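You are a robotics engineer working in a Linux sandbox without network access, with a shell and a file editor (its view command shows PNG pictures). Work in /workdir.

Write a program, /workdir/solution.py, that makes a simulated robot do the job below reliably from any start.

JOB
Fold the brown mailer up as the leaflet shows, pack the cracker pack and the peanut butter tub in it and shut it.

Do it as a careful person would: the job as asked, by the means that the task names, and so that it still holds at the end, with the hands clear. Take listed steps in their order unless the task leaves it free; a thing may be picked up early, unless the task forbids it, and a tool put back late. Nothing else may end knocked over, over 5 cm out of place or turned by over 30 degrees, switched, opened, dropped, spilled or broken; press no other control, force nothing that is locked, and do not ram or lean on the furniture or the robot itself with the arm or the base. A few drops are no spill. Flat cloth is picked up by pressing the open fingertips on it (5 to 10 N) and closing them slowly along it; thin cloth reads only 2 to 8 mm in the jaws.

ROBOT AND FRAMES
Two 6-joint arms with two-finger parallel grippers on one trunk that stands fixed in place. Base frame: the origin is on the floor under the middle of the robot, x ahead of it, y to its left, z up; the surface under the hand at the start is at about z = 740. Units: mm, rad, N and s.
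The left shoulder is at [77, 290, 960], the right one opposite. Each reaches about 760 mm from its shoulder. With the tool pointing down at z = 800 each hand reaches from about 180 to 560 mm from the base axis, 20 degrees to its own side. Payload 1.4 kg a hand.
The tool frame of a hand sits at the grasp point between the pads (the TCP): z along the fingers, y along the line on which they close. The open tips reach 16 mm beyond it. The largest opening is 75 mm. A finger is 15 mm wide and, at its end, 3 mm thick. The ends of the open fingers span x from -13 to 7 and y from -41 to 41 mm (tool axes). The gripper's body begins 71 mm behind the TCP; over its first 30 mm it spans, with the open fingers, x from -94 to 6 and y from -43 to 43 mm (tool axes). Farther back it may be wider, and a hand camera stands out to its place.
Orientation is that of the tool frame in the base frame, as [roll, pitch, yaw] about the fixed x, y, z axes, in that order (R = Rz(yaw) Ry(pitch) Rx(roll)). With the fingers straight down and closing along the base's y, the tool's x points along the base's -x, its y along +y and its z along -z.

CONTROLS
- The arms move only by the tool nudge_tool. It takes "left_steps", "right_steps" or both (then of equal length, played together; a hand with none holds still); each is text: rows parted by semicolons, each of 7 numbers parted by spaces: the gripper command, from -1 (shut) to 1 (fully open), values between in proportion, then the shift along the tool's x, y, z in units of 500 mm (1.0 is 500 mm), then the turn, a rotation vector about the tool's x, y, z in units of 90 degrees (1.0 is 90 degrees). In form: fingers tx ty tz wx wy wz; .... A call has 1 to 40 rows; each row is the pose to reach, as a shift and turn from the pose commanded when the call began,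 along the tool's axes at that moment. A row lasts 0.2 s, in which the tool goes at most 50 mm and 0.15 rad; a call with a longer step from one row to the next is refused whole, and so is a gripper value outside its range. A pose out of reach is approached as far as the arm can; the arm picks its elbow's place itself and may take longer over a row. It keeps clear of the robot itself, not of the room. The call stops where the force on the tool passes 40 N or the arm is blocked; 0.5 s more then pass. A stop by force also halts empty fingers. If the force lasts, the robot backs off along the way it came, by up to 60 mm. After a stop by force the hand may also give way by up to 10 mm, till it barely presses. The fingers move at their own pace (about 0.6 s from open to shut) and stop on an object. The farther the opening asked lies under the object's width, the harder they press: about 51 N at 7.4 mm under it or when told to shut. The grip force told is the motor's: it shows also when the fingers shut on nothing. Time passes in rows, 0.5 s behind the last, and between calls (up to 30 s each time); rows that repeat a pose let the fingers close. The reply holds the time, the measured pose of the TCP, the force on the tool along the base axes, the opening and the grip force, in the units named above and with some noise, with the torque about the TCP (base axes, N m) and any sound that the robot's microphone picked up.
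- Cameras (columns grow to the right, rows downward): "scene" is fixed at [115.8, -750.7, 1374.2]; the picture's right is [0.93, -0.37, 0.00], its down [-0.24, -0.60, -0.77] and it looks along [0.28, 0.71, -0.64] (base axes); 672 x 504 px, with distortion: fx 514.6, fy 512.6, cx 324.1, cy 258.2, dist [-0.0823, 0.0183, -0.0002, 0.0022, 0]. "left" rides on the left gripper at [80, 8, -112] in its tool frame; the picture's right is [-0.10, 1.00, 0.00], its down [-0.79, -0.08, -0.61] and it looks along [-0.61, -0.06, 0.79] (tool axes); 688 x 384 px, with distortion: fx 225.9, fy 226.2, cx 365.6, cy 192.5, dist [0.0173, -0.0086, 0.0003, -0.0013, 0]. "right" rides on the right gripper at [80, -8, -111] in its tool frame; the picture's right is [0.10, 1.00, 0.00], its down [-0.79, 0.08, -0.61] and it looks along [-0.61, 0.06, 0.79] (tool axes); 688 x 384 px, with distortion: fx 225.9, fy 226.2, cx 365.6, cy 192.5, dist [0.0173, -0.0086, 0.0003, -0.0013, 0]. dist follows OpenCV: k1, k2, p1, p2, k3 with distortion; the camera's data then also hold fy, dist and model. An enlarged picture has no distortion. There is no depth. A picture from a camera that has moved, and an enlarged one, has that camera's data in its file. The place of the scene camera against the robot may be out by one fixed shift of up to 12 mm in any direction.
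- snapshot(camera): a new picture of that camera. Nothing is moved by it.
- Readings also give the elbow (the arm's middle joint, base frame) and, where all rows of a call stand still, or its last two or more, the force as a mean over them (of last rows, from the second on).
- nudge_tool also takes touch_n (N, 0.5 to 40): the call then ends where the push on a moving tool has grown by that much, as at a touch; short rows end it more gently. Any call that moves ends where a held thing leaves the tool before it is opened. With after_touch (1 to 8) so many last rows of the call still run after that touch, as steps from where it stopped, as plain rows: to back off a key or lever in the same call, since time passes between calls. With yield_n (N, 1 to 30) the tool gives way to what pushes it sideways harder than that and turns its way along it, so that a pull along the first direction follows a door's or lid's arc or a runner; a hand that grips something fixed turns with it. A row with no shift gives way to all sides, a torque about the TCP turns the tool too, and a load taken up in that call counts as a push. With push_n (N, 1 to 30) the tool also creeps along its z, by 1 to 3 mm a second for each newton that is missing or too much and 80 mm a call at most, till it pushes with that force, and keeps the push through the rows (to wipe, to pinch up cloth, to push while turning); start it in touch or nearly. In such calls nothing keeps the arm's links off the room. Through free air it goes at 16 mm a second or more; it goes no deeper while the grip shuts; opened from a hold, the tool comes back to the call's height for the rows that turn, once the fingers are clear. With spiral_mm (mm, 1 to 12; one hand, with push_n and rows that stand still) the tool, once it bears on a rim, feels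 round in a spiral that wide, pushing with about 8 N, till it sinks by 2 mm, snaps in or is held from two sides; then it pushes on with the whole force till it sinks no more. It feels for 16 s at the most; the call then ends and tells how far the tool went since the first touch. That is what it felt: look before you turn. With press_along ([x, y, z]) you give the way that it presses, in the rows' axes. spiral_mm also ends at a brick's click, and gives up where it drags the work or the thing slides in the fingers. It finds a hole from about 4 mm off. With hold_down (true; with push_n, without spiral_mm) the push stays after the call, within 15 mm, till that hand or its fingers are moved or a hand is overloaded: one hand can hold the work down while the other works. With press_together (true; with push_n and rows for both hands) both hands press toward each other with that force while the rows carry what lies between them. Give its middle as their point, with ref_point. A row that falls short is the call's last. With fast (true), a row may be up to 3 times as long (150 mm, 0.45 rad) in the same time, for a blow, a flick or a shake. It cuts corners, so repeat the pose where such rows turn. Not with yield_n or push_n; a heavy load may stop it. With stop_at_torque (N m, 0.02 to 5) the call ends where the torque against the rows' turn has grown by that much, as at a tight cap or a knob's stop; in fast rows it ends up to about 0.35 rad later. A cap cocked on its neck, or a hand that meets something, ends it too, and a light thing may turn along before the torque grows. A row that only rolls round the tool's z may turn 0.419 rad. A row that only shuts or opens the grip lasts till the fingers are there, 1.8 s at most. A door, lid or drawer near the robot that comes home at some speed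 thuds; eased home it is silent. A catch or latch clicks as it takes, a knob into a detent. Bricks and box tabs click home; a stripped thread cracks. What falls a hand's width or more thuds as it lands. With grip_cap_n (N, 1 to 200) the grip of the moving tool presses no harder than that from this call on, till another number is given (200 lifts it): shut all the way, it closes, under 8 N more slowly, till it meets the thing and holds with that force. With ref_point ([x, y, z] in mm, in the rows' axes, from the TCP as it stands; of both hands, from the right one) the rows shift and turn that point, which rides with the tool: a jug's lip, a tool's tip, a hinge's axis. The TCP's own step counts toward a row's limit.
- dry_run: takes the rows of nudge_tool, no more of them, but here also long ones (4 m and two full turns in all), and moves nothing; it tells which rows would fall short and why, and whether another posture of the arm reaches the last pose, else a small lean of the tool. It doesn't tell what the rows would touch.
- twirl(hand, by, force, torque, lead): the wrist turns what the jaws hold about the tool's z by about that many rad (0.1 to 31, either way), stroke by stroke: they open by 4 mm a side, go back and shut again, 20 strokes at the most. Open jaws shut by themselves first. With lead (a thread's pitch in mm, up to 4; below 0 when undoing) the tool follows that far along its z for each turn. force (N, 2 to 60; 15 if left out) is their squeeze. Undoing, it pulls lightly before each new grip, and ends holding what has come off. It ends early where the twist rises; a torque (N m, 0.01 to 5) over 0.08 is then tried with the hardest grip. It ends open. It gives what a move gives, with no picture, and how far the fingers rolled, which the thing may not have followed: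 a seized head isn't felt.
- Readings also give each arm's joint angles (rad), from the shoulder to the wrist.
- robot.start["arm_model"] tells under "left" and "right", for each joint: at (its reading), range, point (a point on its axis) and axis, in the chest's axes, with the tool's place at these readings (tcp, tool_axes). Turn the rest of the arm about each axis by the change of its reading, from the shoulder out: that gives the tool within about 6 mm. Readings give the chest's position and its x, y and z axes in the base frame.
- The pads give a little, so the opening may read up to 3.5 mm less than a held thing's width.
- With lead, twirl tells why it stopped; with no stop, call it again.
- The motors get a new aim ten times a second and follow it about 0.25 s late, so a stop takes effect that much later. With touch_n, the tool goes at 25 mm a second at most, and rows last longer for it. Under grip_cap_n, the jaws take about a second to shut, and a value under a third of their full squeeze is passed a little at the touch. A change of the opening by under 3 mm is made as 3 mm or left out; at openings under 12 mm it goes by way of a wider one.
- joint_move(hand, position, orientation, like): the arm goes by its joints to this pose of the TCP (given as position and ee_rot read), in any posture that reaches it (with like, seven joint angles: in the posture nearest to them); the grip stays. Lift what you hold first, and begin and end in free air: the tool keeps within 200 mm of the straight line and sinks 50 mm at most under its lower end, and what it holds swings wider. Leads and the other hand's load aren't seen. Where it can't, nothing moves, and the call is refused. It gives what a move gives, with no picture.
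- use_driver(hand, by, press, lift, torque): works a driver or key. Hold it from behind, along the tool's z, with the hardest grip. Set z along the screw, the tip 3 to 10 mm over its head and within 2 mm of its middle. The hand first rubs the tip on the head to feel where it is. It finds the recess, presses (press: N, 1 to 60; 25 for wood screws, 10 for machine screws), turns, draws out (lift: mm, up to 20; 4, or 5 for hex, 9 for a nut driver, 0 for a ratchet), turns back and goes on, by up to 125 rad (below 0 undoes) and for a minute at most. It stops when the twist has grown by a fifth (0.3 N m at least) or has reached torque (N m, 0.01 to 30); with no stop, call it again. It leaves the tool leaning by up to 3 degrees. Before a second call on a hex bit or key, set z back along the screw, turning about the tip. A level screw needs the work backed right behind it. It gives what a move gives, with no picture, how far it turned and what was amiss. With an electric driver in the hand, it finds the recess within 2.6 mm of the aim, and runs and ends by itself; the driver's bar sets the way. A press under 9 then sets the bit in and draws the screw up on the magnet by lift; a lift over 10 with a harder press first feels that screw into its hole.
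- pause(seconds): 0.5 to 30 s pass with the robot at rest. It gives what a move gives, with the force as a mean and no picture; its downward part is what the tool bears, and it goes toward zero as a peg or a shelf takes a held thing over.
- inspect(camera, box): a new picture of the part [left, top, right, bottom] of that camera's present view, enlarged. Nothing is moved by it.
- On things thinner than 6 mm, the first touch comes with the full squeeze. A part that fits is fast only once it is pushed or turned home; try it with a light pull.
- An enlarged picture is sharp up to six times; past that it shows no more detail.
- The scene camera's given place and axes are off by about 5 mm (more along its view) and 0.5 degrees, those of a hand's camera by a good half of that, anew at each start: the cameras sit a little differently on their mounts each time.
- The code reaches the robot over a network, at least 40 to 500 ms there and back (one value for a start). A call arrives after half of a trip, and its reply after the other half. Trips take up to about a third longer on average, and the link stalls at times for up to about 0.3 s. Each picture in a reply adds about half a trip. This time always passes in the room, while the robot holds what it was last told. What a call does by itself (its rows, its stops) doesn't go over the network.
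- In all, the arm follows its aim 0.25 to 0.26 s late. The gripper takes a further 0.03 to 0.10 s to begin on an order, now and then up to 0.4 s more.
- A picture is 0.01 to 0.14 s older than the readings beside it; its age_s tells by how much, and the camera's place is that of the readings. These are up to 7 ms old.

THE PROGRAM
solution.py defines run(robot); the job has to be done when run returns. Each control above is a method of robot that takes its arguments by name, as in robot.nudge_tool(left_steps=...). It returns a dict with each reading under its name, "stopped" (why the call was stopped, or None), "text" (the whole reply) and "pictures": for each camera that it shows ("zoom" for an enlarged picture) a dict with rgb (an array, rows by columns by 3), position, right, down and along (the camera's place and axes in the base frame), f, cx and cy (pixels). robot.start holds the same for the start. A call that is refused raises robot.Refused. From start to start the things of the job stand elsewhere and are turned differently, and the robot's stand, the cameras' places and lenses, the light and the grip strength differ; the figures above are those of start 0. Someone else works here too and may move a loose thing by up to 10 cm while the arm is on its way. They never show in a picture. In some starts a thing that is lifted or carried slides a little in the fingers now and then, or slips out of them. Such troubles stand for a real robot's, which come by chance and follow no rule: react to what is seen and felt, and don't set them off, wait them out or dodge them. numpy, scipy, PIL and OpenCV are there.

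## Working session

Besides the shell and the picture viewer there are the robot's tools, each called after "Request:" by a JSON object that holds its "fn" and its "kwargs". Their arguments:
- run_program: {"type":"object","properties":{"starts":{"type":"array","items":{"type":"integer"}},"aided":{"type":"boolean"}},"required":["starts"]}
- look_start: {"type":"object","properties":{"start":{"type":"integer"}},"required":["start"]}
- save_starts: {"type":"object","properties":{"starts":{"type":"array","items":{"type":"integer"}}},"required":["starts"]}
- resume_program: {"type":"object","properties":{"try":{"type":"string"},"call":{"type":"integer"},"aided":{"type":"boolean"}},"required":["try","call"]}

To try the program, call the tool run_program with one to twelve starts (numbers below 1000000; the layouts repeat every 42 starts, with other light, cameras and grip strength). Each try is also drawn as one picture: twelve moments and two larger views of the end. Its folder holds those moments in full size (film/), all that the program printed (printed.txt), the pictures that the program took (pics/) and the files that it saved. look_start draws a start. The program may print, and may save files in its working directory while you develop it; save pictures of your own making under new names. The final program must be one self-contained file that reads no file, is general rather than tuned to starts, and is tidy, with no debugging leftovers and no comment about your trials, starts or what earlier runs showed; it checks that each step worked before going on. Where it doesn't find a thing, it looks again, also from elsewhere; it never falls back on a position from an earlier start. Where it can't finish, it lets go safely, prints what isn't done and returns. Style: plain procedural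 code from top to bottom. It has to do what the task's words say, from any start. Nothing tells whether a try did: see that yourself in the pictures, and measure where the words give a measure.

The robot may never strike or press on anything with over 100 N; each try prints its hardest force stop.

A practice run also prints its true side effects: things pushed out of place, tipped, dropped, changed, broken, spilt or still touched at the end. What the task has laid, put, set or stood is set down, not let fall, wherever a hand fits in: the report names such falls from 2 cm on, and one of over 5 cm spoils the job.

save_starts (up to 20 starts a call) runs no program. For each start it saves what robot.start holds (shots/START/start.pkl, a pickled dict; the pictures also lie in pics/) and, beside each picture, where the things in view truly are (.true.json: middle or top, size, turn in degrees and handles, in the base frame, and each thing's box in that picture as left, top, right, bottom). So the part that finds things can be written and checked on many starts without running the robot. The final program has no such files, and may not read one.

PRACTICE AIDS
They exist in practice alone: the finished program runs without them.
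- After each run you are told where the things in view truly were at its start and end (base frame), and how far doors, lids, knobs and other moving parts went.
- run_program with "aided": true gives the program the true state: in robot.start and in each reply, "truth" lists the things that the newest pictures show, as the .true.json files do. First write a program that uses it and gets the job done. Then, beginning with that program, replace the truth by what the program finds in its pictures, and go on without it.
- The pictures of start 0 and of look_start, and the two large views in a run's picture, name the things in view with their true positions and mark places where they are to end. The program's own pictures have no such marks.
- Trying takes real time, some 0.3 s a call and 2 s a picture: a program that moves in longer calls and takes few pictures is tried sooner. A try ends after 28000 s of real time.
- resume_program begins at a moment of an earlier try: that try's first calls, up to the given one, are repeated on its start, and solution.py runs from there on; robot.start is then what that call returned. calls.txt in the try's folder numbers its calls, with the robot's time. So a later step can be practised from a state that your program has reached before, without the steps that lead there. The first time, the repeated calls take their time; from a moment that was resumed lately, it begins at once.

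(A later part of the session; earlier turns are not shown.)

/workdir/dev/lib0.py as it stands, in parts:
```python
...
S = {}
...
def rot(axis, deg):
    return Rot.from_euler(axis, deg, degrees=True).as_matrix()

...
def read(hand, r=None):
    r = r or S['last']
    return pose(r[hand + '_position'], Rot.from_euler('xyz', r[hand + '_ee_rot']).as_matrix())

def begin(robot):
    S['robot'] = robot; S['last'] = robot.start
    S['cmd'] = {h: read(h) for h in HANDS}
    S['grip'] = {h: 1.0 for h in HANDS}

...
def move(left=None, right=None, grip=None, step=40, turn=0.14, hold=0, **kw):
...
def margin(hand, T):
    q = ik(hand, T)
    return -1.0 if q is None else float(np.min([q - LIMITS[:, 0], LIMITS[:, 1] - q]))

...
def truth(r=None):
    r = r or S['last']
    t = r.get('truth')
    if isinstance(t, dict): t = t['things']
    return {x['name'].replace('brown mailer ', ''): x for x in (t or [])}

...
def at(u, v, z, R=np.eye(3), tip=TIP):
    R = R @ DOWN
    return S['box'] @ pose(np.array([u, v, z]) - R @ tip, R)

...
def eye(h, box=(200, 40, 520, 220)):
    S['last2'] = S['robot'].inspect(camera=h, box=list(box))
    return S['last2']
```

View /tmp/a.png

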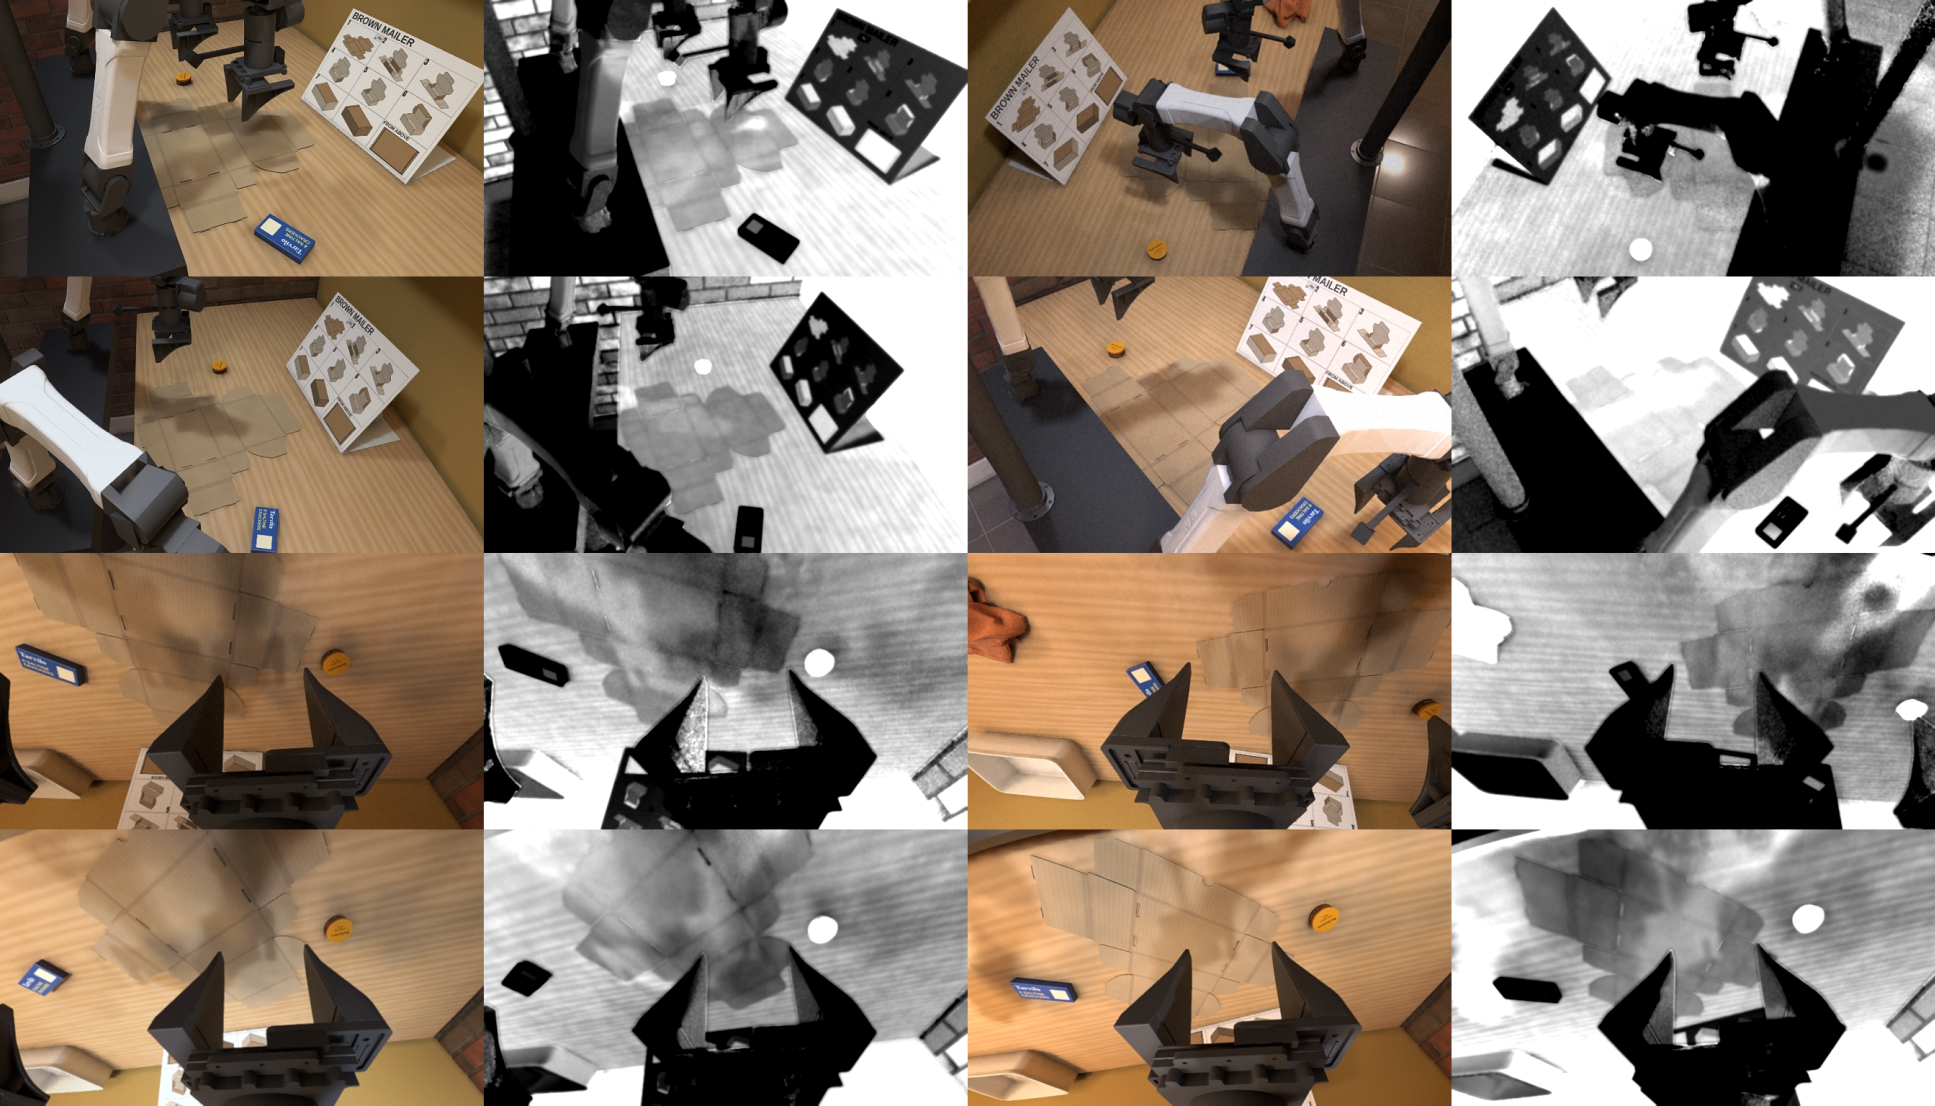

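```bash
cd /workdir; mkdir -p src; cat > src/a_geom.py <<'E'
import cv2
import numpy as np
from scipy.spatial.transform import Rotation

HANDS = ('left', 'right')
SIDE = {'left': 1.0, 'right': -1.0}
TABLE = 740.0
DOWN = np.diag([-1.0, 1.0, -1.0])
TIP = np.array([-3.0, 0.0, 16.0])
state = {}


# ---------------------------------------------------------------- poses

def pose(position=(0, 0, 0), rotation=np.eye(3)):
    T = np.eye(4)
    T[:3, :3], T[:3, 3] = rotation, position
    return T


def turn(axes, *degrees):
    """Rotation about the fixed axes named, in that order."""
    return Rotation.from_euler(axes, degrees if len(axes) > 1 else degrees[0], degrees=True).as_matrix()


def spin(vector):
    return cv2.Rodrigues(np.asarray(vector, float))[0]


def rotvec(R):
    return Rotation.from_matrix(R).as_rotvec()


def inverse(T):
    return pose(-T[:3, :3].T @ T[:3, 3], T[:3, :3].T)


def carry(T, points):
    return np.asarray(points, float) @ T[:3, :3].T + T[:3, 3]


def between(A, B, t):
    return pose(A[:3, 3] + t * (B[:3, 3] - A[:3, 3]), A[:3, :3] @ spin(t * rotvec(A[:3, :3].T @ B[:3, :3])))


def apart(A, B):
    return np.linalg.norm(A[:3, 3] - B[:3, 3]), np.linalg.norm(rotvec(A[:3, :3].T @ B[:3, :3]))


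def twist(T):
    return np.r_[T[:3, 3], rotvec(T[:3, :3])]


def untwist(x):
    return pose(x[:3], spin(x[3:6]))

E
cat > src/b_model.py <<'E'

# ---------------------------------------------------------------- the mailer
# Mailer frame: origin under the middle of the floor panel, u towards the lid, v to the left, z up.

CARD = 3.0


def both_halves(half):
    return half + [(u, -v) for u, v in half[::-1]]


def make_panels():
    """name: (parent, point on the crease, its axis, outline in the flat blank)."""
    notch = [(-134.5 + 10.5 * np.cos(a), 10.5 * np.sin(a)) for a in np.radians([15, 45, 70, 90])]
    corner = [(304.7 + 20 * np.sin(a), 72 + 20 * np.cos(a)) for a in np.radians([0, 30, 60, 90])]
    panels = {
        'floor': (None, (0, 0), (0, 0), both_halves([(-66.5, 108.3), (66.5, 108.3)])),
        'front': ('floor', (-66.5, 0), (0, 1), both_halves(notch + [(-134.5, 105), (-66.5, 105)])),
        'back': ('floor', (66.5, 0), (0, -1), both_halves([(66.5, 105), (135.5, 105)])),
        'lid': ('back', (135.5, 0), (0, -1), both_halves([(135.5, 97), (264, 97)])),
        'flap': ('lid', (264, 0), (0, -1), both_halves([(264, 92)] + corner))}
    ear = [(68.5, 105), (68.5, 162.5), (72.5, 166.5), (117, 166.5), (129.5, 141), (132, 105)]
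    inner = [(62.5, 184.1), (60.5, 250), (48, 250), (45.5, 253), (24.5, 253), (22, 250)]
    wing = [(136.5, 97), (138, 106), (143, 117), (152, 128), (165, 139), (178, 148), (191, 156), (235, 156), (256, 97)]
    for hand, s in SIDE.items():
        for name, parent, v, outline in (
                ('front ear', 'front', 105, [(-u, v) for u, v in ear]),
                ('back ear', 'back', 105, ear),
                ('outer', 'floor', 108.3, [(-67.3, 108.3), (-67.3, 177.3), (67.3, 177.3), (67.3, 108.3)]),
                ('top', hand + ' outer', 177.3, [(-62.5, 177.3), (-62.5, 184.1), (62.5, 184.1), (62.5, 177.3)]),
                ('inner', hand + ' top', 184.1, inner + [(-u, v) for u, v in inner[::-1]]),
                ('wing', 'lid', 97, wing)):
            panels[hand + ' ' + name] = (parent, (0, s * v), (s, 0), [(a, s * b) for a, b in outline])
    return panels


PANELS = make_panels()
NAMES = list(PANELS)
SLOTS = [[(a * 21, b * 99), (a * 49, b * 99), (a * 49, b * 103.5), (a * 21, b * 103.5)] for a in (1, -1) for b in (1, -1)]


def panel_poses(folds):
    """Where each panel is in the mailer frame, for crease angles in degrees."""
    poses = {'floor': np.eye(4)}
    for name in NAMES[1:]:
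        parent, point, axis, _ = PANELS[name]
        R, p = spin(np.radians(folds.get(name, 0.0)) * np.r_[axis, 0.0]), np.r_[point, CARD / 2]
        poses[name] = poses[parent] @ pose(p - R @ p, R)
    return poses


def make_rim(spacing=5.0):
    """Points along all panel rims: panel, place, outward normal, and the crease it lies on (0: a cut edge)."""
    rows = []
    for k, name in enumerate(NAMES):
        creases = [(j, PANELS[n]) for j, n in enumerate(NAMES) if j and name in (n, PANELS[n][0])]
        for loop, sign in [(PANELS[name][3], 1)] + [(slot, -1) for slot in SLOTS if k == 0]:
            loop = np.array(loop, float)
            sign *= np.sign(cv2.contourArea(loop.astype(np.float32), oriented=True))
            for a, b in zip(loop, np.roll(loop, -1, 0)):
                length = np.linalg.norm(b - a)
                count = int(round(length / (spacing if len(loop) > 4 or length > 30 else spacing / 2)))
                normal = sign * np.array([b[1] - a[1], a[0] - b[0]]) / length
                for p in a + np.outer((np.arange(count) + 0.5) / max(count, 1), b - a):
                    on = [j for j, (_, point, axis, _) in creases
                          if abs((p - point) @ normal) < 0.2 and abs(normal @ axis) < 0.01]
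                    rows.append(np.r_[k, p, normal, on[0] if on else 0])
    rows = np.array(rows)
    zeros = np.zeros((len(rows), 1))
    return rows[:, 0].astype(int), np.c_[rows[:, 1:3], zeros], np.c_[rows[:, 3:5], zeros], rows[:, 5].astype(int)


def make_sheet():
    """Map of the flat blank, 2 cells a millimetre, holding each panel's number plus one."""
    sheet = np.zeros((1100, 1100), np.uint8)
    for k, name in enumerate(NAMES):
        cv2.fillPoly(sheet, [np.int32((np.array(PANELS[name][3]) + (160, 275)) * 32)], k + 1, shift=4)
    return sheet


RIM_PANEL, RIM_POINT, RIM_NORMAL, RIM_CREASE = make_rim()
SHEET = make_sheet()


def hangs_on(name, crease):
    return name is not None and (name == crease or hangs_on(PANELS[name][0], crease))


def first_hit(eye, points, poses, skip=None):
    """For rays from eye through points: the share of the way at which card is met, and which panel (-1: none)."""
    nearest, panel = np.full(len(points), np.inf), np.full(len(points), -1)
    for k, name in enumerate(NAMES):
        back = inverse(poses[name])
        e, ray = carry(back, eye), (points - eye) @ back[:3, :3].T
        for level in (0.3, CARD - 0.3):
            t = (level - e[2]) / np.where(np.abs(ray[:, 2]) < 1e-6, 1e-6, ray[:, 2])
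            cell = np.clip((e[:2] + t[:, None] * ray[:, :2] + (160, 275)) * 2 + 0.5, 0, 1099).astype(int)
            hit = (SHEET[cell[:, 1], cell[:, 0]] == k + 1) & (t > 0) & (t < nearest)
            if skip is not None:
                hit &= skip != k
            nearest[hit], panel[hit] = t[hit], k
    return nearest, panel


def visible_edges(eye, folds):
    """The rim points that show as edges from eye: panel, place in the blank, and direction in the blank."""
    poses = panel_poses(folds)
    stack = np.array([poses[n] for n in NAMES])
    local_eye = np.array([carry(inverse(T), eye) for T in stack])[RIM_PANEL]
    side_seen = ((local_eye - RIM_POINT) * RIM_NORMAL).sum(1) > 0
    bent = np.array([True] + [abs(folds.get(n, 0.0)) > 40 for n in NAMES[1:]])[RIM_CREASE]
    chosen, points = [], []
    for level, face_seen in ((CARD, local_eye[:, 2] > CARD), (0.0, local_eye[:, 2] < 0)):
        index = np.nonzero((face_seen | side_seen) & bent & ((RIM_CREASE == 0) | (level == 0)))[0]
        chosen.append(index)
        points.append(RIM_POINT[index] + (0, 0, level))
    chosen, points = np.concatenate(chosen), np.vstack(points)
    panel = RIM_PANEL[chosen]
    placed = np.einsum('nij,nj->ni', stack[panel, :3, :3], points) + stack[panel, :3, 3]
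    share = first_hit(eye, placed, poses, skip=panel)[0]
    free = (1 - share) * np.linalg.norm(placed - eye, axis=1) < 1.0
    return panel[free], points[free], np.cross((0, 0, 1), RIM_NORMAL[chosen[free]])

E
cat > src/c_vision.py <<'E'

# ---------------------------------------------------------------- pictures

def prepare(picture):
    """A picture without distortion, with its camera pose, log colours and the slopes of brightness and hue."""
    K = np.array([[picture['f'], 0, picture['cx']], [0, picture.get('fy', picture['f']), picture['cy']], [0, 0, 1.0]])
    rgb = np.ascontiguousarray(picture['rgb'])
    if picture.get('dist') is not None:
        rgb = cv2.undistort(rgb, K, np.array(picture['dist'], float))
    axes = Rotation.from_matrix(np.array([picture['right'], picture['down'], picture['along']]).T).as_matrix()
    log = np.log(cv2.GaussianBlur(rgb.astype(np.float32), (0, 0), 0.8) + 6)
    hue = log[..., 0] - log[..., 2]
    robot_like = (hue < 0.2) & (log[..., 0] < 4.5) | (rgb.max(2) == 0)
    hidden = cv2.dilate(cv2.morphologyEx(np.uint8(robot_like), cv2.MORPH_OPEN, np.ones((9, 9))), np.ones((7, 7)))
    layers = [log.mean(2), cv2.GaussianBlur(hue, (0, 0), 0.8)]
    slopes = [cv2.Sobel(a, cv2.CV_32F, dx, 1 - dx, scale=1 / 8) for a in layers for dx in (1, 0)]
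    return {'rgb': rgb, 'K': K, 'pose': pose(picture['position'], axes), 'log': log, 'hue': hue,
            'hidden': hidden.astype(np.float32), 'slopes': np.dstack(slopes)}


def pixels(view, points):
    """Pixels of points given in the camera's frame."""
    p = points @ view['K'].T
    return p[..., :2] / np.maximum(p[..., 2:], 1.0)


def sample(image, where, outside=0.0):
    where = np.asarray(where, np.float32)
    grid = where if where.ndim == 3 else where[:, None]
    values = cv2.remap(image, grid, None, cv2.INTER_LINEAR, borderValue=(outside,) * 4)
    return values if where.ndim == 3 else values[:, 0]


def edge_strength(view, where, normal):
    """From 0 to 1: how clearly the picture has an edge across normal at these pixels."""
    g = sample(view['slopes'], where)
    nx, ny = normal[:, :1], normal[:, 1:]
    across = np.hypot((g[..., 0] * nx + g[..., 1] * ny) / 0.05, (g[..., 2] * nx + g[..., 3] * ny) / 0.025)
    along = np.hypot((g[..., 0] * ny - g[..., 1] * nx) / 0.05, (g[..., 2] * ny - g[..., 3] * nx) / 0.025)
    clear = np.maximum(across - 1.5 * along, 0) ** 2
    return clear / (1 + clear) * (1 - sample(view['hidden'], where, 1.0))


def place_edges(view, edges, mailer, folds):
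    """Edge points in the mailer's and the camera's frame, their pixels, and their normals in the picture."""
    panel, points, tangents = edges
    poses = panel_poses(folds)
    stack = np.array([poses[n] for n in NAMES])[panel]
    inside = np.einsum('nij,nj->ni', stack[:, :3, :3], points) + stack[:, :3, 3]
    seen = carry(mailer, inside)
    where = pixels(view, seen)
    along = pixels(view, seen + np.einsum('nij,nj->ni', stack[:, :3, :3], tangents) @ mailer[:3, :3].T) - where
    normal = along[:, ::-1] * (1, -1) / np.maximum(np.linalg.norm(along, axis=1, keepdims=True), 1e-9)
    return inside, seen, where, normal, poses


def edges_in_view(view, mailer, folds, only=None):
    edges = visible_edges(inverse(mailer)[:3, 3], folds)
    _, seen, where, _, _ = place_edges(view, edges, mailer, folds)
    keep = (seen[:, 2] > 20) & (sample(view['hidden'], where, 1.0) < 0.5)
    if only is not None:
        keep &= np.isin(edges[0], [NAMES.index(n) for n in only])
    return [a[keep] for a in edges]


def edge_support(view, mailer, folds, only=None, slack=1.5):
    """Edge strength met by each visible rim point, and the panel of each."""
    edges = edges_in_view(view, mailer, folds, only)
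    if not len(edges[0]):
        return np.zeros(0), edges[0]
    _, _, where, normal, _ = place_edges(view, edges, mailer, folds)
    offsets = np.linspace(-slack, slack, 5)[None, :, None]
    return edge_strength(view, where[:, None] + offsets * normal[:, None], normal).max(1), edges[0]


def fit_mailer(view, mailer, folds, free, prior, widths=(8, 5, 3, 2, 1.3, 1), start=None, only=None):
    """Draws the mailer's rims onto the picture's edges.

    mailer is its expected pose in the camera's frame, free the creases that may change, prior the information
    matrix of the shift, turn and crease angles (degrees). Gives the pose, the folds and the picture's information.
    """
    x = np.zeros(6 + len(free)) if start is None else np.array(start, float)
    moved = np.array([[hangs_on(n, crease) for crease in free] for n in NAMES], float).reshape(len(NAMES), -1)
    information = np.zeros_like(prior)

    def current():
        return mailer @ untwist(x), {**folds, **{n: folds.get(n, 0.0) + d for n, d in zip(free, x[6:])}}

    for width in widths:
        edges = edges_in_view(view, *current(), only)
        if len(edges[0]) < 20:
            break
        offsets = np.arange(-3 * width - 1, 3 * width + 1.01, max(0.5, width / 6))
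        for _ in range(3):
            T, now = current()
            inside, seen, where, normal, poses = place_edges(view, edges, T, now)
            strength = edge_strength(view, where[:, None] + offsets[None, :, None] * normal[:, None], normal)
            bell = np.exp(-0.5 * (offsets / width) ** 2)
            belief = strength ** 2 * bell
            total = belief.sum(1) + 1e-9
            shift = belief @ offsets / total
            weight = total / (total + 0.03 * bell.sum()) / (4 * (1 + 0.25 * width ** 2))
            slope = normal * np.diag(view['K'])[:2] / seen[:, 2:]
            slope = np.c_[slope, -(slope * seen[:, :2]).sum(1) / seen[:, 2]] @ T[:3, :3]
            columns = [slope, np.cross(inside, slope)]
            for j, name in enumerate(free):
                axis = poses[name][:3, :3] @ np.r_[PANELS[name][2], 0.0]
                arm = inside - carry(poses[name], np.r_[PANELS[name][1], CARD / 2])
                columns.append((np.radians(np.cross(axis, arm) * slope).sum(1) * moved[edges[0], j])[:, None])
            J = np.hstack(columns)
            information = J.T @ (J * weight[:, None])
            x += 1.3 * np.linalg.solve(information + prior, J.T @ (weight * shift) - prior @ x)
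    return *current(), information

E
cat > dev/tools.py <<'E'
import sys,json,pickle,glob,os
import numpy as np,cv2
np.set_printoptions(precision=1,suppress=True,linewidth=220)
def load(f):
    c=json.load(open(f[:-4]+'.json')); c['rgb']=cv2.imread(f)[:,:,::-1].copy(); return c
def lib(upto='z'):
    g={}
    exec(compile(''.join(open(f).read() for f in sorted(glob.glob('/workdir/src/*.py')) if os.path.basename(f)[0]<=upto),'lib','exec'),g)
    return g
def overlay(g,view,T,folds,scale=1,color=None):
    im=cv2.resize(view['rgb'],None,fx=scale,fy=scale,interpolation=cv2.INTER_CUBIC)
    e=g['edges_in_view'](view,T,folds)
    if len(e[0]):
        _,_,w,n,_=g['place_edges'](view,e,T,folds)
        s=g['edge_support'](view,T,folds)[0]
        for p,q in zip((w+.5)*scale-.5,s): cv2.circle(im,(int(p[0]*16),int(p[1]*16)),14,color or ((0,255,0) if q>.4 else (255,0,255)),-1,cv2.LINE_AA,4)
    return im
def sheet(ims,cols,out='/tmp/a.png',w=None,labels=None):
    if w: ims=[cv2.resize(i,(w,int(i.shape[0]*w/i.shape[1])),interpolation=cv2.INTER_AREA) for i in ims]
    H=max(i.shape[0] for i in ims);W=max(i.shape[1] for i in ims)
    M=np.zeros((H*((len(ims)+cols-1)//cols),W*cols,3),np.uint8)
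    for k,i in enumerate(ims):
        i=np.ascontiguousarray(i)
        if labels: cv2.putText(i,str(labels[k]),(4,16),0,.5,(0,255,255),1,cv2.LINE_AA)
        M[H*(k//cols):H*(k//cols)+i.shape[0],W*(k%cols):W*(k%cols)+i.shape[1]]=i
    cv2.imwrite(out,M[:,:,::-1])
def truebox(g,things):
    t={x['name']:x for x in things}
    m=t['brown mailer']; c=np.array(m['centre'][:2]); yaw=m['yaw']+90
    return g['pose']([c[0],c[1],740],g['turn']('z',yaw))
E
cat > dev/e1.py <<'E'
import pickle
def run(robot):
    begin(robot)
    S['box']=truebox(robot.start)
    rng=np.random.default_rng(0)
    data=[]
    home={'left':pose([250,330,900],DOWN),'right':pose([250,-330,900],DOWN)}
    move(left=home['left'],right=home['right'],grip=-1)
    for h in HANDS:
        s=SIDE[h]; n=0
        while n<28:
            R=rot('x',-s*rng.uniform(-10,45))@rot('y',rng.uniform(-30,20))@rot('z',-s*rng.uniform(-40,110))
            T=at(rng.uniform(-80,180),s*rng.uniform(-60,200),rng.uniform(40,160),R)
            cam=T@[80,0,-112,1]; look=T[:3,:3]@[-.45,0,.89]
            g=np.linalg.inv(S['box'])@np.r_[cam[:3]+look*(740-cam[2])/look[2],1]
            if min(margin(h,between(S['cmd'][h],T,t)) for t in np.linspace(0.1,1,10))<0.08 or look[2]>-.6 or not(-70<g[0]<200 and abs(g[1])<150) or min(cam[0],(T@[-44,0,-166,1])[0])<190: continue
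            r=move(**{h:T}); n+=1
            r2=robot.snapshot(camera=h)
            data.append(dict(hand=h,cmd=S['cmd'][h],q=r2[h+'_joint angles'] if h+'_joint angles' in r2 else r[h+'_joint angles'],read=read(h,r),pic=r2['pictures'][h],force=r[h+'_wrist_force']))
        move(**{h:home[h]})
    print(r2.keys())
    pickle.dump((data,robot.start['truth']),open('cal.pkl','wb'))
E
cat dev/lib0.py dev/e1.py > solution.py
```

```text
(no output)
```

Request:
{"fn": "run_program", "kwargs": {"starts": [1,3,13], "aided": true}}

```text
start 1: the program ran to its end; ended at 200 s after 115 calls; force stops 0; side effects: none; picture: runs/013_start1/film.png
truly, at the start (base frame, mm): brown mailer middle [350.0, 84.0, 741.0], turned -88.0 degrees; cracker pack middle [416.0, -354.0, 749.0], turned 106.0 degrees; brown mailer inside top [354.0, 84.0, 743.0], turned -88.0 degrees; peanut butter tub middle [471.0, 325.0, 752.0], turned -73.0 degrees; brown mailer right front ear middle [255.0, -54.0, 741.0], turned to -0.0 degrees (shut 90.0, open 0.0); brown mailer right wall top middle [356.0, -97.0, 741.0], turned to 0.0 degrees (shut 90.0, open 0.0); brown mailer right outer wall middle [355.0, -59.0, 741.0], turned to 0.0 degrees (shut 90.0, open 0.0); brown mailer right inner wall middle [357.0, -134.0, 741.0], turned to 0.0 degrees (shut 90.0, open 0.0); brown mailer front wall middle [249.0, 80.0, 741.0], turned to 0.0 degrees (shut 90.0, open 0.0); brown mailer right back ear middle [454.0, -47.0, 741.0], turned to 0.0 degrees (shut 90.0, open 0.0); brown mailer left inner wall middle [342.0, 302.0, 741.0], turned to 0.0 degrees (shut 90.0, open 0.0); brown mailer left wall top middle [343.0, 265.0, 741.0], turned to 0.0 degrees (shut 90.0,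 open 0.0); brown mailer back wall middle [451.0, 88.0, 741.0], turned to -0.0 degrees (shut 90.0, open 0.0); brown mailer left front ear middle [245.0, 215.0, 741.0], turned to -0.0 degrees (shut 90.0, open 0.0); brown mailer left outer wall middle [345.0, 227.0, 741.0], turned to 0.0 degrees (shut 90.0, open 0.0); brown mailer right lid wing middle [555.0, -32.0, 741.0], turned to 0.0 degrees (shut 90.0, open 0.0)
truly, at the end (base frame, mm): brown mailer middle [350.0, 84.0, 741.0], turned -88.0 degrees; cracker pack middle [416.0, -354.0, 749.0], turned 106.0 degrees; brown mailer inside top [354.0, 84.0, 743.0], turned -88.0 degrees; peanut butter tub middle [471.0, 325.0, 752.0], turned -73.0 degrees; brown mailer left inner wall middle [342.0, 302.0, 741.0], turned to 0.0 degrees (shut 90.0, open 0.0); brown mailer left wall top middle [343.0, 265.0, 741.0], turned to 0.0 degrees (shut 90.0, open 0.0); brown mailer left front ear middle [245.0, 215.0, 741.0], turned to -0.0 degrees (shut 90.0, open 0.0); brown mailer left outer wall middle [345.0, 227.0, 741.0], turned to 0.0 degrees (shut 90.0, open 0.0); brown mailer right inner wall middle [357.0, -134.0, 741.0], turned to 0.0 degrees (shut 90.0, open 0.0); brown mailer left back ear middle [444.0, 222.0, 741.0], turned to 0.0 degrees (shut 90.0, open 0.0); brown mailer front wall middle [249.0, 80.0, 741.0], turned to 0.0 degrees (shut 90.0, open 0.0); brown mailer right wall top middle [356.0, -97.0, 741.0], turned to 0.0 degrees (shut 90.0, open 0.0); brown mailer right front ear middle [255.0, -54.0, 741.0], turned to -0.0 degrees (shut 90.0, open 0.0); brown mailer right outer wall middle [355.0, -59.0, 741.0], turned to 0.0 degrees (shut 90.0, open 0.0); brown mailer back wall middle [451.0, 88.0,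 741.0], turned to -0.0 degrees (shut 90.0, open 0.0); brown mailer left lid wing middle [547.0, 214.0, 741.0], turned to 0.0 degrees (shut 90.0, open 0.0)
truly, parts that move: brown mailer right front ear turns from 90 (shut) to 0 (open) degrees: -0 at the start, -0 to -0 on the way, -0 at the end; brown mailer right wall top turns from 90 (shut) to 0 (open) degrees: 0 at the start, 0 to 0 on the way, 0 at the end; brown mailer right outer wall turns from 90 (shut) to 0 (open) degrees: 0 at the start, 0 to 0 on the way, 0 at the end; brown mailer right inner wall turns from 90 (shut) to 0 (open) degrees: 0 at the start, 0 to 0 on the way, 0 at the end; brown mailer front wall turns from 90 (shut) to 0 (open) degrees: 0 at the start, 0 to 0 on the way, 0 at the end; brown mailer right back ear turns from 90 (shut) to 0 (open) degrees: 0 at the start, 0 to 0 on the way, 0 at the end; brown mailer left inner wall turns from 90 (shut) to 0 (open) degrees: 0 at the start, 0 to 0 on the way, 0 at the end; brown mailer left wall top turns from 90 (shut) to 0 (open) degrees: 0 at the start, 0 to 0 on the way, 0 at the end
dict_keys(['stopped', 'text', 'taken', 'truth', 'pictures'])

start 3: the program ran to its end; ended at 152 s after 115 calls; force stops 0; side effects: none; picture: runs/013_start3/film.png
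truly, at the start (base frame, mm): brown mailer middle [360.0, -91.0, 741.0], turned -77.0 degrees; cracker pack middle [471.0, -479.0, 749.0], turned 159.0 degrees; brown mailer inside top [364.0, -90.0, 743.0], turned -77.0 degrees; peanut butter tub middle [479.0, 244.0, 752.0], turned -102.0 degrees; brown mailer right front ear middle [293.0, -245.0, 741.0], turned to -0.0 degrees (shut 90.0, open 0.0); brown mailer front wall middle [262.0, -113.0, 741.0], turned to 0.0 degrees (shut 90.0, open 0.0); brown mailer right outer wall middle [392.0, -230.0, 741.0], turned to 0.0 degrees (shut 90.0, open 0.0); brown mailer right wall top middle [401.0, -267.0, 741.0], turned to 0.0 degrees (shut 90.0, open 0.0); brown mailer right inner wall middle [409.0, -303.0, 741.0], turned to 0.0 degrees (shut 90.0, open 0.0); brown mailer right back ear middle [487.0, -200.0, 741.0], turned to 0.0 degrees (shut 90.0, open 0.0); brown mailer left front ear middle [232.0, 18.0, 741.0], turned to -0.0 degrees (shut 90.0, open 0.0); brown mailer back wall middle [458.0, -68.0, 741.0], turned to -0.0 degrees (shut 90.0, open 0.0); brown mailer left inner wall middle [310.0, 122.0, 741.0], turned to 0.0 degrees (shut 90.0, open 0.0); brown mailer left outer wall middle [327.0, 49.0, 741.0], turned to 0.0 degrees (shut 90.0, open 0.0); brown mailer left wall top middle [319.0, 86.0, 741.0], turned to 0.0 degrees (shut 90.0, open 0.0); brown mailer left back ear middle [426.0, 63.0, 741.0], turned to 0.0 degrees (shut 90.0, open 0.0)
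truly, at the end (base frame, mm): brown mailer middle [360.0, -91.0, 741.0], turned -77.0 degrees; cracker pack middle [471.0, -479.0, 749.0], turned 159.0 degrees; brown mailer inside top [364.0, -90.0, 743.0], turned -77.0 degrees; peanut butter tub middle [479.0, 244.0, 752.0], turned -102.0 degrees; brown mailer right front ear middle [293.0, -245.0, 741.0], turned to -0.0 degrees (shut 90.0, open 0.0); brown mailer right inner wall middle [409.0, -303.0, 741.0], turned to 0.0 degrees (shut 90.0, open 0.0); brown mailer right wall top middle [401.0, -267.0, 741.0], turned to 0.0 degrees (shut 90.0, open 0.0); brown mailer right outer wall middle [392.0, -230.0, 741.0], turned to 0.0 degrees (shut 90.0, open 0.0); brown mailer front wall middle [262.0, -113.0, 741.0], turned to 0.0 degrees (shut 90.0, open 0.0); brown mailer left inner wall middle [310.0, 122.0, 741.0], turned to 0.0 degrees (shut 90.0, open 0.0); brown mailer left wall top middle [319.0, 86.0, 741.0], turned to 0.0 degrees (shut 90.0, open 0.0); brown mailer right back ear middle [487.0, -200.0, 741.0], turned to 0.0 degrees (shut 90.0, open 0.0); brown mailer left outer wall middle [327.0, 49.0, 741.0], turned to 0.0 degrees (shut 90.0, open 0.0); brown mailer left front ear middle [232.0, 18.0, 741.0], turned to -0.0 degrees (shut 90.0, open 0.0); brown mailer left back ear middle [426.0, 63.0, 741.0], turned to 0.0 degrees (shut 90.0, open 0.0); brown mailer back wall middle [458.0, -68.0, 741.0], turned to -0.0 degrees (shut 90.0, open 0.0)
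truly, parts that move: brown mailer right front ear turns from 90 (shut) to 0 (open) degrees: -0 at the start, -0 to -0 on the way, -0 at the end; brown mailer front wall turns from 90 (shut) to 0 (open) degrees: 0 at the start, 0 to 0 on the way, 0 at the end; brown mailer right outer wall turns from 90 (shut) to 0 (open) degrees: 0 at the start, 0 to 0 on the way, 0 at the end; brown mailer right wall top turns from 90 (shut) to 0 (open) degrees: 0 at the start, 0 to 0 on the way, 0 at the end; brown mailer right inner wall turns from 90 (shut) to 0 (open) degrees: 0 at the start, 0 to 0 on the way, 0 at the end; brown mailer right back ear turns from 90 (shut) to 0 (open) degrees: 0 at the start, 0 to 0 on the way, 0 at the end; brown mailer left front ear turns from 90 (shut) to 0 (open) degrees: -0 at the start, -0 to -0 on the way, -0 at the end; brown mailer back wall turns from 90 (shut) to 0 (open) degrees: -0 at the start, -0 to -0 on the way, -0 at the end
dict_keys(['stopped', 'text', 'taken', 'truth', 'pictures'])

start 13: the program ran to its end; ended at 156 s after 115 calls; force stops 0; side effects: none; picture: runs/013_start13/film.png
truly, at the start (base frame, mm): brown mailer middle [415.0, 16.0, 741.0], turned -72.0 degrees; cracker pack middle [529.0, -336.0, 749.0], turned 128.0 degrees; brown mailer inside top [419.0, 18.0, 743.0], turned -72.0 degrees; peanut butter tub middle [468.0, 410.0, 752.0], turned -61.0 degrees; brown mailer right front ear middle [361.0, -143.0, 741.0], turned to -0.0 degrees (shut 90.0, open 0.0); brown mailer front wall middle [319.0, -14.0, 741.0], turned to 0.0 degrees (shut 90.0, open 0.0); brown mailer left front ear middle [279.0, 115.0, 741.0], turned to -0.0 degrees (shut 90.0, open 0.0); brown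 mailer left wall top middle [360.0, 189.0, 741.0], turned to 0.0 degrees (shut 90.0, open 0.0); brown mailer left outer wall middle [372.0, 153.0, 741.0], turned to 0.0 degrees (shut 90.0, open 0.0); brown mailer left inner wall middle [349.0, 224.0, 741.0], turned to 0.0 degrees (shut 90.0, open 0.0); brown mailer right outer wall middle [458.0, -120.0, 741.0], turned to 0.0 degrees (shut 90.0, open 0.0); brown mailer right wall top middle [470.0, -156.0, 741.0], turned to 0.0 degrees (shut 90.0, open 0.0); brown mailer right inner wall middle [481.0, -192.0, 741.0], turned to 0.0 degrees (shut 90.0, open 0.0); brown mailer left back ear middle [469.0, 175.0, 741.0], turned to 0.0 degrees (shut 90.0, open 0.0); brown mailer right back ear middle [551.0, -82.0, 741.0], turned to 0.0 degrees (shut 90.0, open 0.0); brown mailer back wall middle [511.0, 47.0, 741.0], turned to -0.0 degrees (shut 90.0, open 0.0)
truly, at the end (base frame, mm): brown mailer middle [415.0, 16.0, 741.0], turned -72.0 degrees; cracker pack middle [529.0, -336.0, 749.0], turned 128.0 degrees; brown mailer inside top [419.0, 18.0, 743.0], turned -72.0 degrees; peanut butter tub middle [468.0, 410.0, 752.0], turned -61.0 degrees; brown mailer left inner wall middle [349.0, 224.0, 741.0], turned to 0.0 degrees (shut 90.0, open 0.0); brown mailer left wall top middle [360.0, 189.0, 741.0], turned to 0.0 degrees (shut 90.0, open 0.0); brown mailer left outer wall middle [372.0, 153.0, 741.0], turned to 0.0 degrees (shut 90.0, open 0.0); brown mailer left front ear middle [279.0, 115.0, 741.0], turned to -0.0 degrees (shut 90.0, open 0.0); brown mailer right front ear middle [361.0, -143.0, 741.0], turned to -0.0 degrees (shut 90.0, open 0.0); brown mailer left back ear middle [469.0, 175.0, 741.0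], turned to 0.0 degrees (shut 90.0, open 0.0); brown mailer right inner wall middle [481.0, -192.0, 741.0], turned to 0.0 degrees (shut 90.0, open 0.0); brown mailer right wall top middle [470.0, -156.0, 741.0], turned to 0.0 degrees (shut 90.0, open 0.0); brown mailer right outer wall middle [458.0, -120.0, 741.0], turned to 0.0 degrees (shut 90.0, open 0.0); brown mailer front wall middle [319.0, -14.0, 741.0], turned to 0.0 degrees (shut 90.0, open 0.0); orange t-shirt middle [415.0, -628.0, 768.0], its own corners (two of the hem, then the upper outer ends) [[417.0, -584.0, 742.0], [405.0, -654.0, 741.0], [481.0, -605.0, 751.0], [445.0, -554.0, 741.0]], the middle of its top edge [449.0, -572.0, 754.0], 19% lying open; brown mailer left lid wing middle [570.0, 195.0, 741.0], turned to 0.0 degrees (shut 90.0, open 0.0)
truly, parts that move: brown mailer right front ear turns from 90 (shut) to 0 (open) degrees: -0 at the start, -0 to -0 on the way, -0 at the end; brown mailer front wall turns from 90 (shut) to 0 (open) degrees: 0 at the start, 0 to 0 on the way, 0 at the end; brown mailer left front ear turns from 90 (shut) to 0 (open) degrees: -0 at the start, -0 to -0 on the way, -0 at the end; brown mailer left wall top turns from 90 (shut) to 0 (open) degrees: 0 at the start, 0 to 0 on the way, 0 at the end; brown mailer left outer wall turns from 90 (shut) to 0 (open) degrees: 0 at the start, 0 to 0 on the way, 0 at the end; brown mailer left inner wall turns from 90 (shut) to 0 (open) degrees: 0 at the start, 0 to 0 on the way, 0 at the end; brown mailer right outer wall turns from 90 (shut) to 0 (open) degrees: 0 at the start, 0 to 0 on the way, 0 at the end; brown mailer right wall top turns from 90 (shut) to 0 (open) degrees: 0 at the start, 0 to 0 on the way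, 0 at the end
dict_keys(['stopped', 'text', 'taken', 'truth', 'pictures'])
```

```bash
cd /workdir; cat >> src/c_vision.py <<'E'

def edge_maps(view, blur):
    """Blurred edge strength for eight directions, stacked one under the other."""
    if ('maps', blur) not in view:
        g, maps = view['slopes'], []
        for a in np.arange(8) * np.pi / 8:
            nx, ny = np.float32([np.cos(a), np.sin(a)])
            across = np.hypot((g[..., 0] * nx + g[..., 1] * ny) / 0.05, (g[..., 2] * nx + g[..., 3] * ny) / 0.025)
            along = np.hypot((g[..., 0] * ny - g[..., 1] * nx) / 0.05, (g[..., 2] * ny - g[..., 3] * nx) / 0.025)
            clear = np.maximum(across - 1.5 * along, 0) ** 2
            strength = (clear / (1 + clear)) ** 2 * (1 - view['hidden'])
            near = cv2.GaussianBlur(cv2.dilate(strength, np.ones((3, 3))), (0, 0), blur)
            maps.append(near - cv2.GaussianBlur(near, (0, 0), 4 * blur))
        view['maps', blur] = maps
    return view['maps', blur]


def rate_poses(view, mailer, folds, changes, blur, only=None):
    """How well the rims meet edges for each change of the mailer's pose (in the mailer's frame)."""
    edges = edges_in_view(view, mailer, folds, only)
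    if len(edges[0]) < 20:
        return np.zeros(len(changes))
    inside, _, _, normal, _ = place_edges(view, edges, mailer, folds)
    direction = np.int32(np.round(np.arctan2(normal[:, 1], normal[:, 0]) * 8 / np.pi)) % 8
    poses, score = mailer @ np.asarray(changes), np.zeros(len(changes))
    for k, image in enumerate(edge_maps(view, blur)):
        points = inside[direction == k][::2]
        if len(points):
            seen = np.einsum('cij,nj->cni', poses[:, :3, :3], points) + poses[:, None, :3, 3]
            score += sample(image, pixels(view, seen)).sum(1)
    return score


def best_few(scores, places, count, distance):
    chosen = []
    for k in np.argsort(-scores):
        if all(np.linalg.norm(places[k] - places[j]) > distance for j in chosen):
            chosen.append(k)
            if len(chosen) == count:
                break
    return chosen

E
cat > dev/cal1.py <<'E'
from tools import *
import time
g=lib(); globals().update({k:v for k,v in g.items() if not k.startswith('__')})
def wide_fit(view,M):
    grid=np.array([(a,b,c) for a in np.arange(-9,9.1,1) for b in np.arange(-9,9.1,1) for c in (-6,-3,0,3,6)])
    Rs=np.array([np.eye(4)]*len(grid)); Rs[:,:3,:3]=Rotation.from_rotvec(np.radians(grid)).as_matrix()
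    ch=inverse(M)@Rs@M
    sc=rate_poses(view,M,{},ch,3)
    res=[]
    for k in best_few(sc,grid*[1,1,.4],3,2.5):
        T,f,I=fit_mailer(view,M@ch[k],{},[],np.diag([1/15**2]*3+[1/.1**2]*3))
        s=edge_support(view,T,{})[0]
        res.append((s.sum(),s.mean(),T,I))
    return max(res,key=lambda x:x[0])
out={}
for run in sys.argv[1:]:
    data,things=pickle.load(open(f'runs/{run}/cal.pkl','rb'))
    B=truebox(g,things); ims=[];lab=[]
    for d in data:
        t=time.time()
        v=prepare(d['pic']); M=inverse(v['pose'])@B
        tot,mean,T,I=wide_fit(v,M)
        d['T']=T;d['I']=I;d['cam']=v['pose'];d['mean']=mean
        C=B@inverse(T)
        tool=C@inverse(v['pose'])@d['read']
        d['true']=tool
        if run==sys.argv[1]: print(d['hand'],'%.0f %.2f'%(tot,mean),carry(tool,TIP)-carry(d['read'],TIP),np.degrees(rotvec(tool[:3,:3]@d['read'][:3,:3].T)),'%.1fs'%(time.time()-t))
        ims.append(overlay(g,v,T,{}));lab.append('%.2f'%mean)
        del d['pic']
    if run==sys.argv[1]: sheet(ims[::5],3,labels=lab[::5])
    pickle.dump((data,B),open(f'dev/cal_{run}.pkl','wb'))
E
python3 dev/cal1.py 013_start1 013_start3 013_start13
```

```text
left 332 0.62 [3.3 1.3 2.1] [-1.7 -6.  -0.9] 0.3s
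left 298 0.56 [ 2.4 -4.2  6.9] [-2.5 -3.9 -1.9] 0.3s
left 353 0.51 [ -0.6 -23.3  -3.1] [ 5.4 -3.  -3.2] 0.4s
left 170 0.59 [-2.5  0.2  9. ] [-1.4 -5.2 -2. ] 0.3s
left 201 0.34 [ 46.1   3.5 -43. ] [ 2.3 -4.6 -1.8] 0.3s
left 181 0.64 [-2.7 -5.4  8.2] [-2.1 -3.4 -1.9] 0.3s
left 196 0.59 [-4.  -7.7 10.1] [-1.6 -4.  -2.1] 0.3s
left 338 0.48 [ 4.5 -7.6 -4.6] [-3.6 -3.8 -0.8] 0.4s
left 289 0.47 [12.2 -6.2 -9.7] [-3.2 -2.2 -1.4] 0.3s
left 174 0.36 [-31.3  34.8 -26.5] [-0.7 -8.  -0.4] 0.3s
left 299 0.60 [-2.7  1.8 10.5] [-0.7 -5.7 -1.9] 0.3s
left 336 0.58 [0.9 2.9 2.2] [-1.1 -6.2 -1.4] 0.3s
left 164 0.52 [-3.2 -9.1  3.4] [-2.8 -2.8 -1.7] 0.3s
left 162 0.49 [  0.6 -10.4  -3. ] [-3.7 -4.3 -0.8] 0.3s
left 198 0.66 [-3.8  3.  10.1] [-0.4 -5.8 -1.9] 0.3s
left 184 0.52 [  4.8  -9.5 -12. ] [-4.3 -1.7 -1.3] 0.3s
left 180 0.56 [-2.2 -6.5  4.3] [-2.6 -3.2 -1.7] 0.3s
left 224 0.51 [ -2.9 -11.7   0.3] [-0.7 -0.5 -2.1] 0.3s
left 310 0.50 [  2.9 -25.7  -5.7] [ 6.2 -4.  -1.3] 0.3s
left 324 0.55 [-0.4 -9.7  6.8] [-2.9 -2.5 -1.9] 0.3s
left 188 0.55 [-3.   3.5  3.6] [-1.5 -5.8 -1.5] 0.3s
left 180 0.55 [-1.2 -9.9  2.8] [-3.6 -3.9 -1.1] 0.3s
left 197 0.61 [-3.2 -1.5 10.3] [-1.5 -4.8 -2. ] 0.3s
left 168 0.60 [-2.1 -1.4  7.3] [-2.5 -4.6 -1.7] 0.2s
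left 249 0.61 [ 4.4 -4.   5.4] [-4.4 -3.1 -2.5] 0.3s
left 195 0.53 [ -4.7 -10.7  -8.8] [-3.8 -1.3 -1. ] 0.3s
left 182 0.43 [ -4.9 -10.8  10.4] [-3.  -3.1 -2.2] 0.3s
left 351 0.59 [ 3.2  1.7 -3. ] [-1.5 -6.3 -0.8] 0.3s
right 324 0.50 [10.9 -1.7 -8.1] [-4.3 -2.   6.7] 0.3s
right 198 0.50 [  0.1  -0.1 -10. ] [-0.8 -2.4  6.7] 0.3s
right 356 0.47 [ 6.1  4.4 -4.8] [-3.   0.   7.4] 0.4s
right 328 0.56 [ 4.8  2.6 -8.9] [-0.1 -2.8  6.9] 0.3s
right 166 0.61 [  2.7   6.  -10.7] [-1.7 -1.6  6.1] 0.2s
right 323 0.57 [ 5.3 -3.3 -8.8] [-0.5 -1.6  7.1] 0.3s
right 289 0.45 [10.7 -0.1 -8.4] [-3.1  1.   7.5] 0.3s
right 234 0.57 [ 7.1 -1.1 -8.8] [-4.  -2.   6.4] 0.3s
right 328 0.55 [ 3.3  2.5 -9.3] [-2.8 -2.2  7.4] 0.3s
right 251 0.42 [ 9.8  1.  -9.7] [-3.   0.3  7.2] 0.3s
right 217 0.52 [  8.7  -0.2 -12.2] [-7.3  2.1  6.4] 0.3s
right 327 0.44 [11.1 10.2 -1.3] [-9.1 -1.   7.2] 0.3s
right 400 0.54 [11.7 -4.  -3.6] [-5.7  1.   6.7] 0.3s
right 347 0.63 [  4.5  -4.9 -10.4] [-3.2 -1.3  7.3] 0.3s
right 244 0.55 [ 4.2 -5.  -8.2] [-1.3  1.   7.9] 0.3s
right 368 0.55 [ 8.1 -1.3 -6.4] [-3.   1.1  7.5] 0.3s
right 379 0.62 [ 6.8 -0.6 -6.2] [-3.7  0.4  7.3] 0.3s
right 355 0.49 [ 3.2 -0.2 -8.9] [-0.5 -2.3  7.2] 0.3s
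right 139 0.39 [15.4 -1.3  1.8] [-10.    9.2   6.9] 0.2s
right 270 0.39 [ 0.2 12.  -8.7] [-5.2 -3.3  6. ] 0.3s
right 192 0.53 [  1.3   3.9 -16.8] [-4.7  0.3  5.8] 0.2s
right 113 0.30 [41.3 23.  -8.4] [  1.2   3.1 -15. ] 0.3s
right 225 0.60 [  3.5  -1.8 -10.9] [-3.9 -1.9  6.6] 0.2s
right 342 0.51 [ 4.4  0.9 -9.8] [-0.8 -3.4  6.2] 0.3s
right 257 0.49 [ 9.2  6.1 -7.3] [-2.9 -0.3  7.1] 0.3s
right 272 0.45 [10.3 -1.3 -6.9] [-1.4  0.7  7.3] 0.3s
right 275 0.50 [ 2.9 -1.1 -9.9] [ 0.3 -1.7  7.2] 0.3s
right 335 0.59 [ 7.2 -2.5 -7. ] [-1.6  0.1  7.4] 0.3s
```

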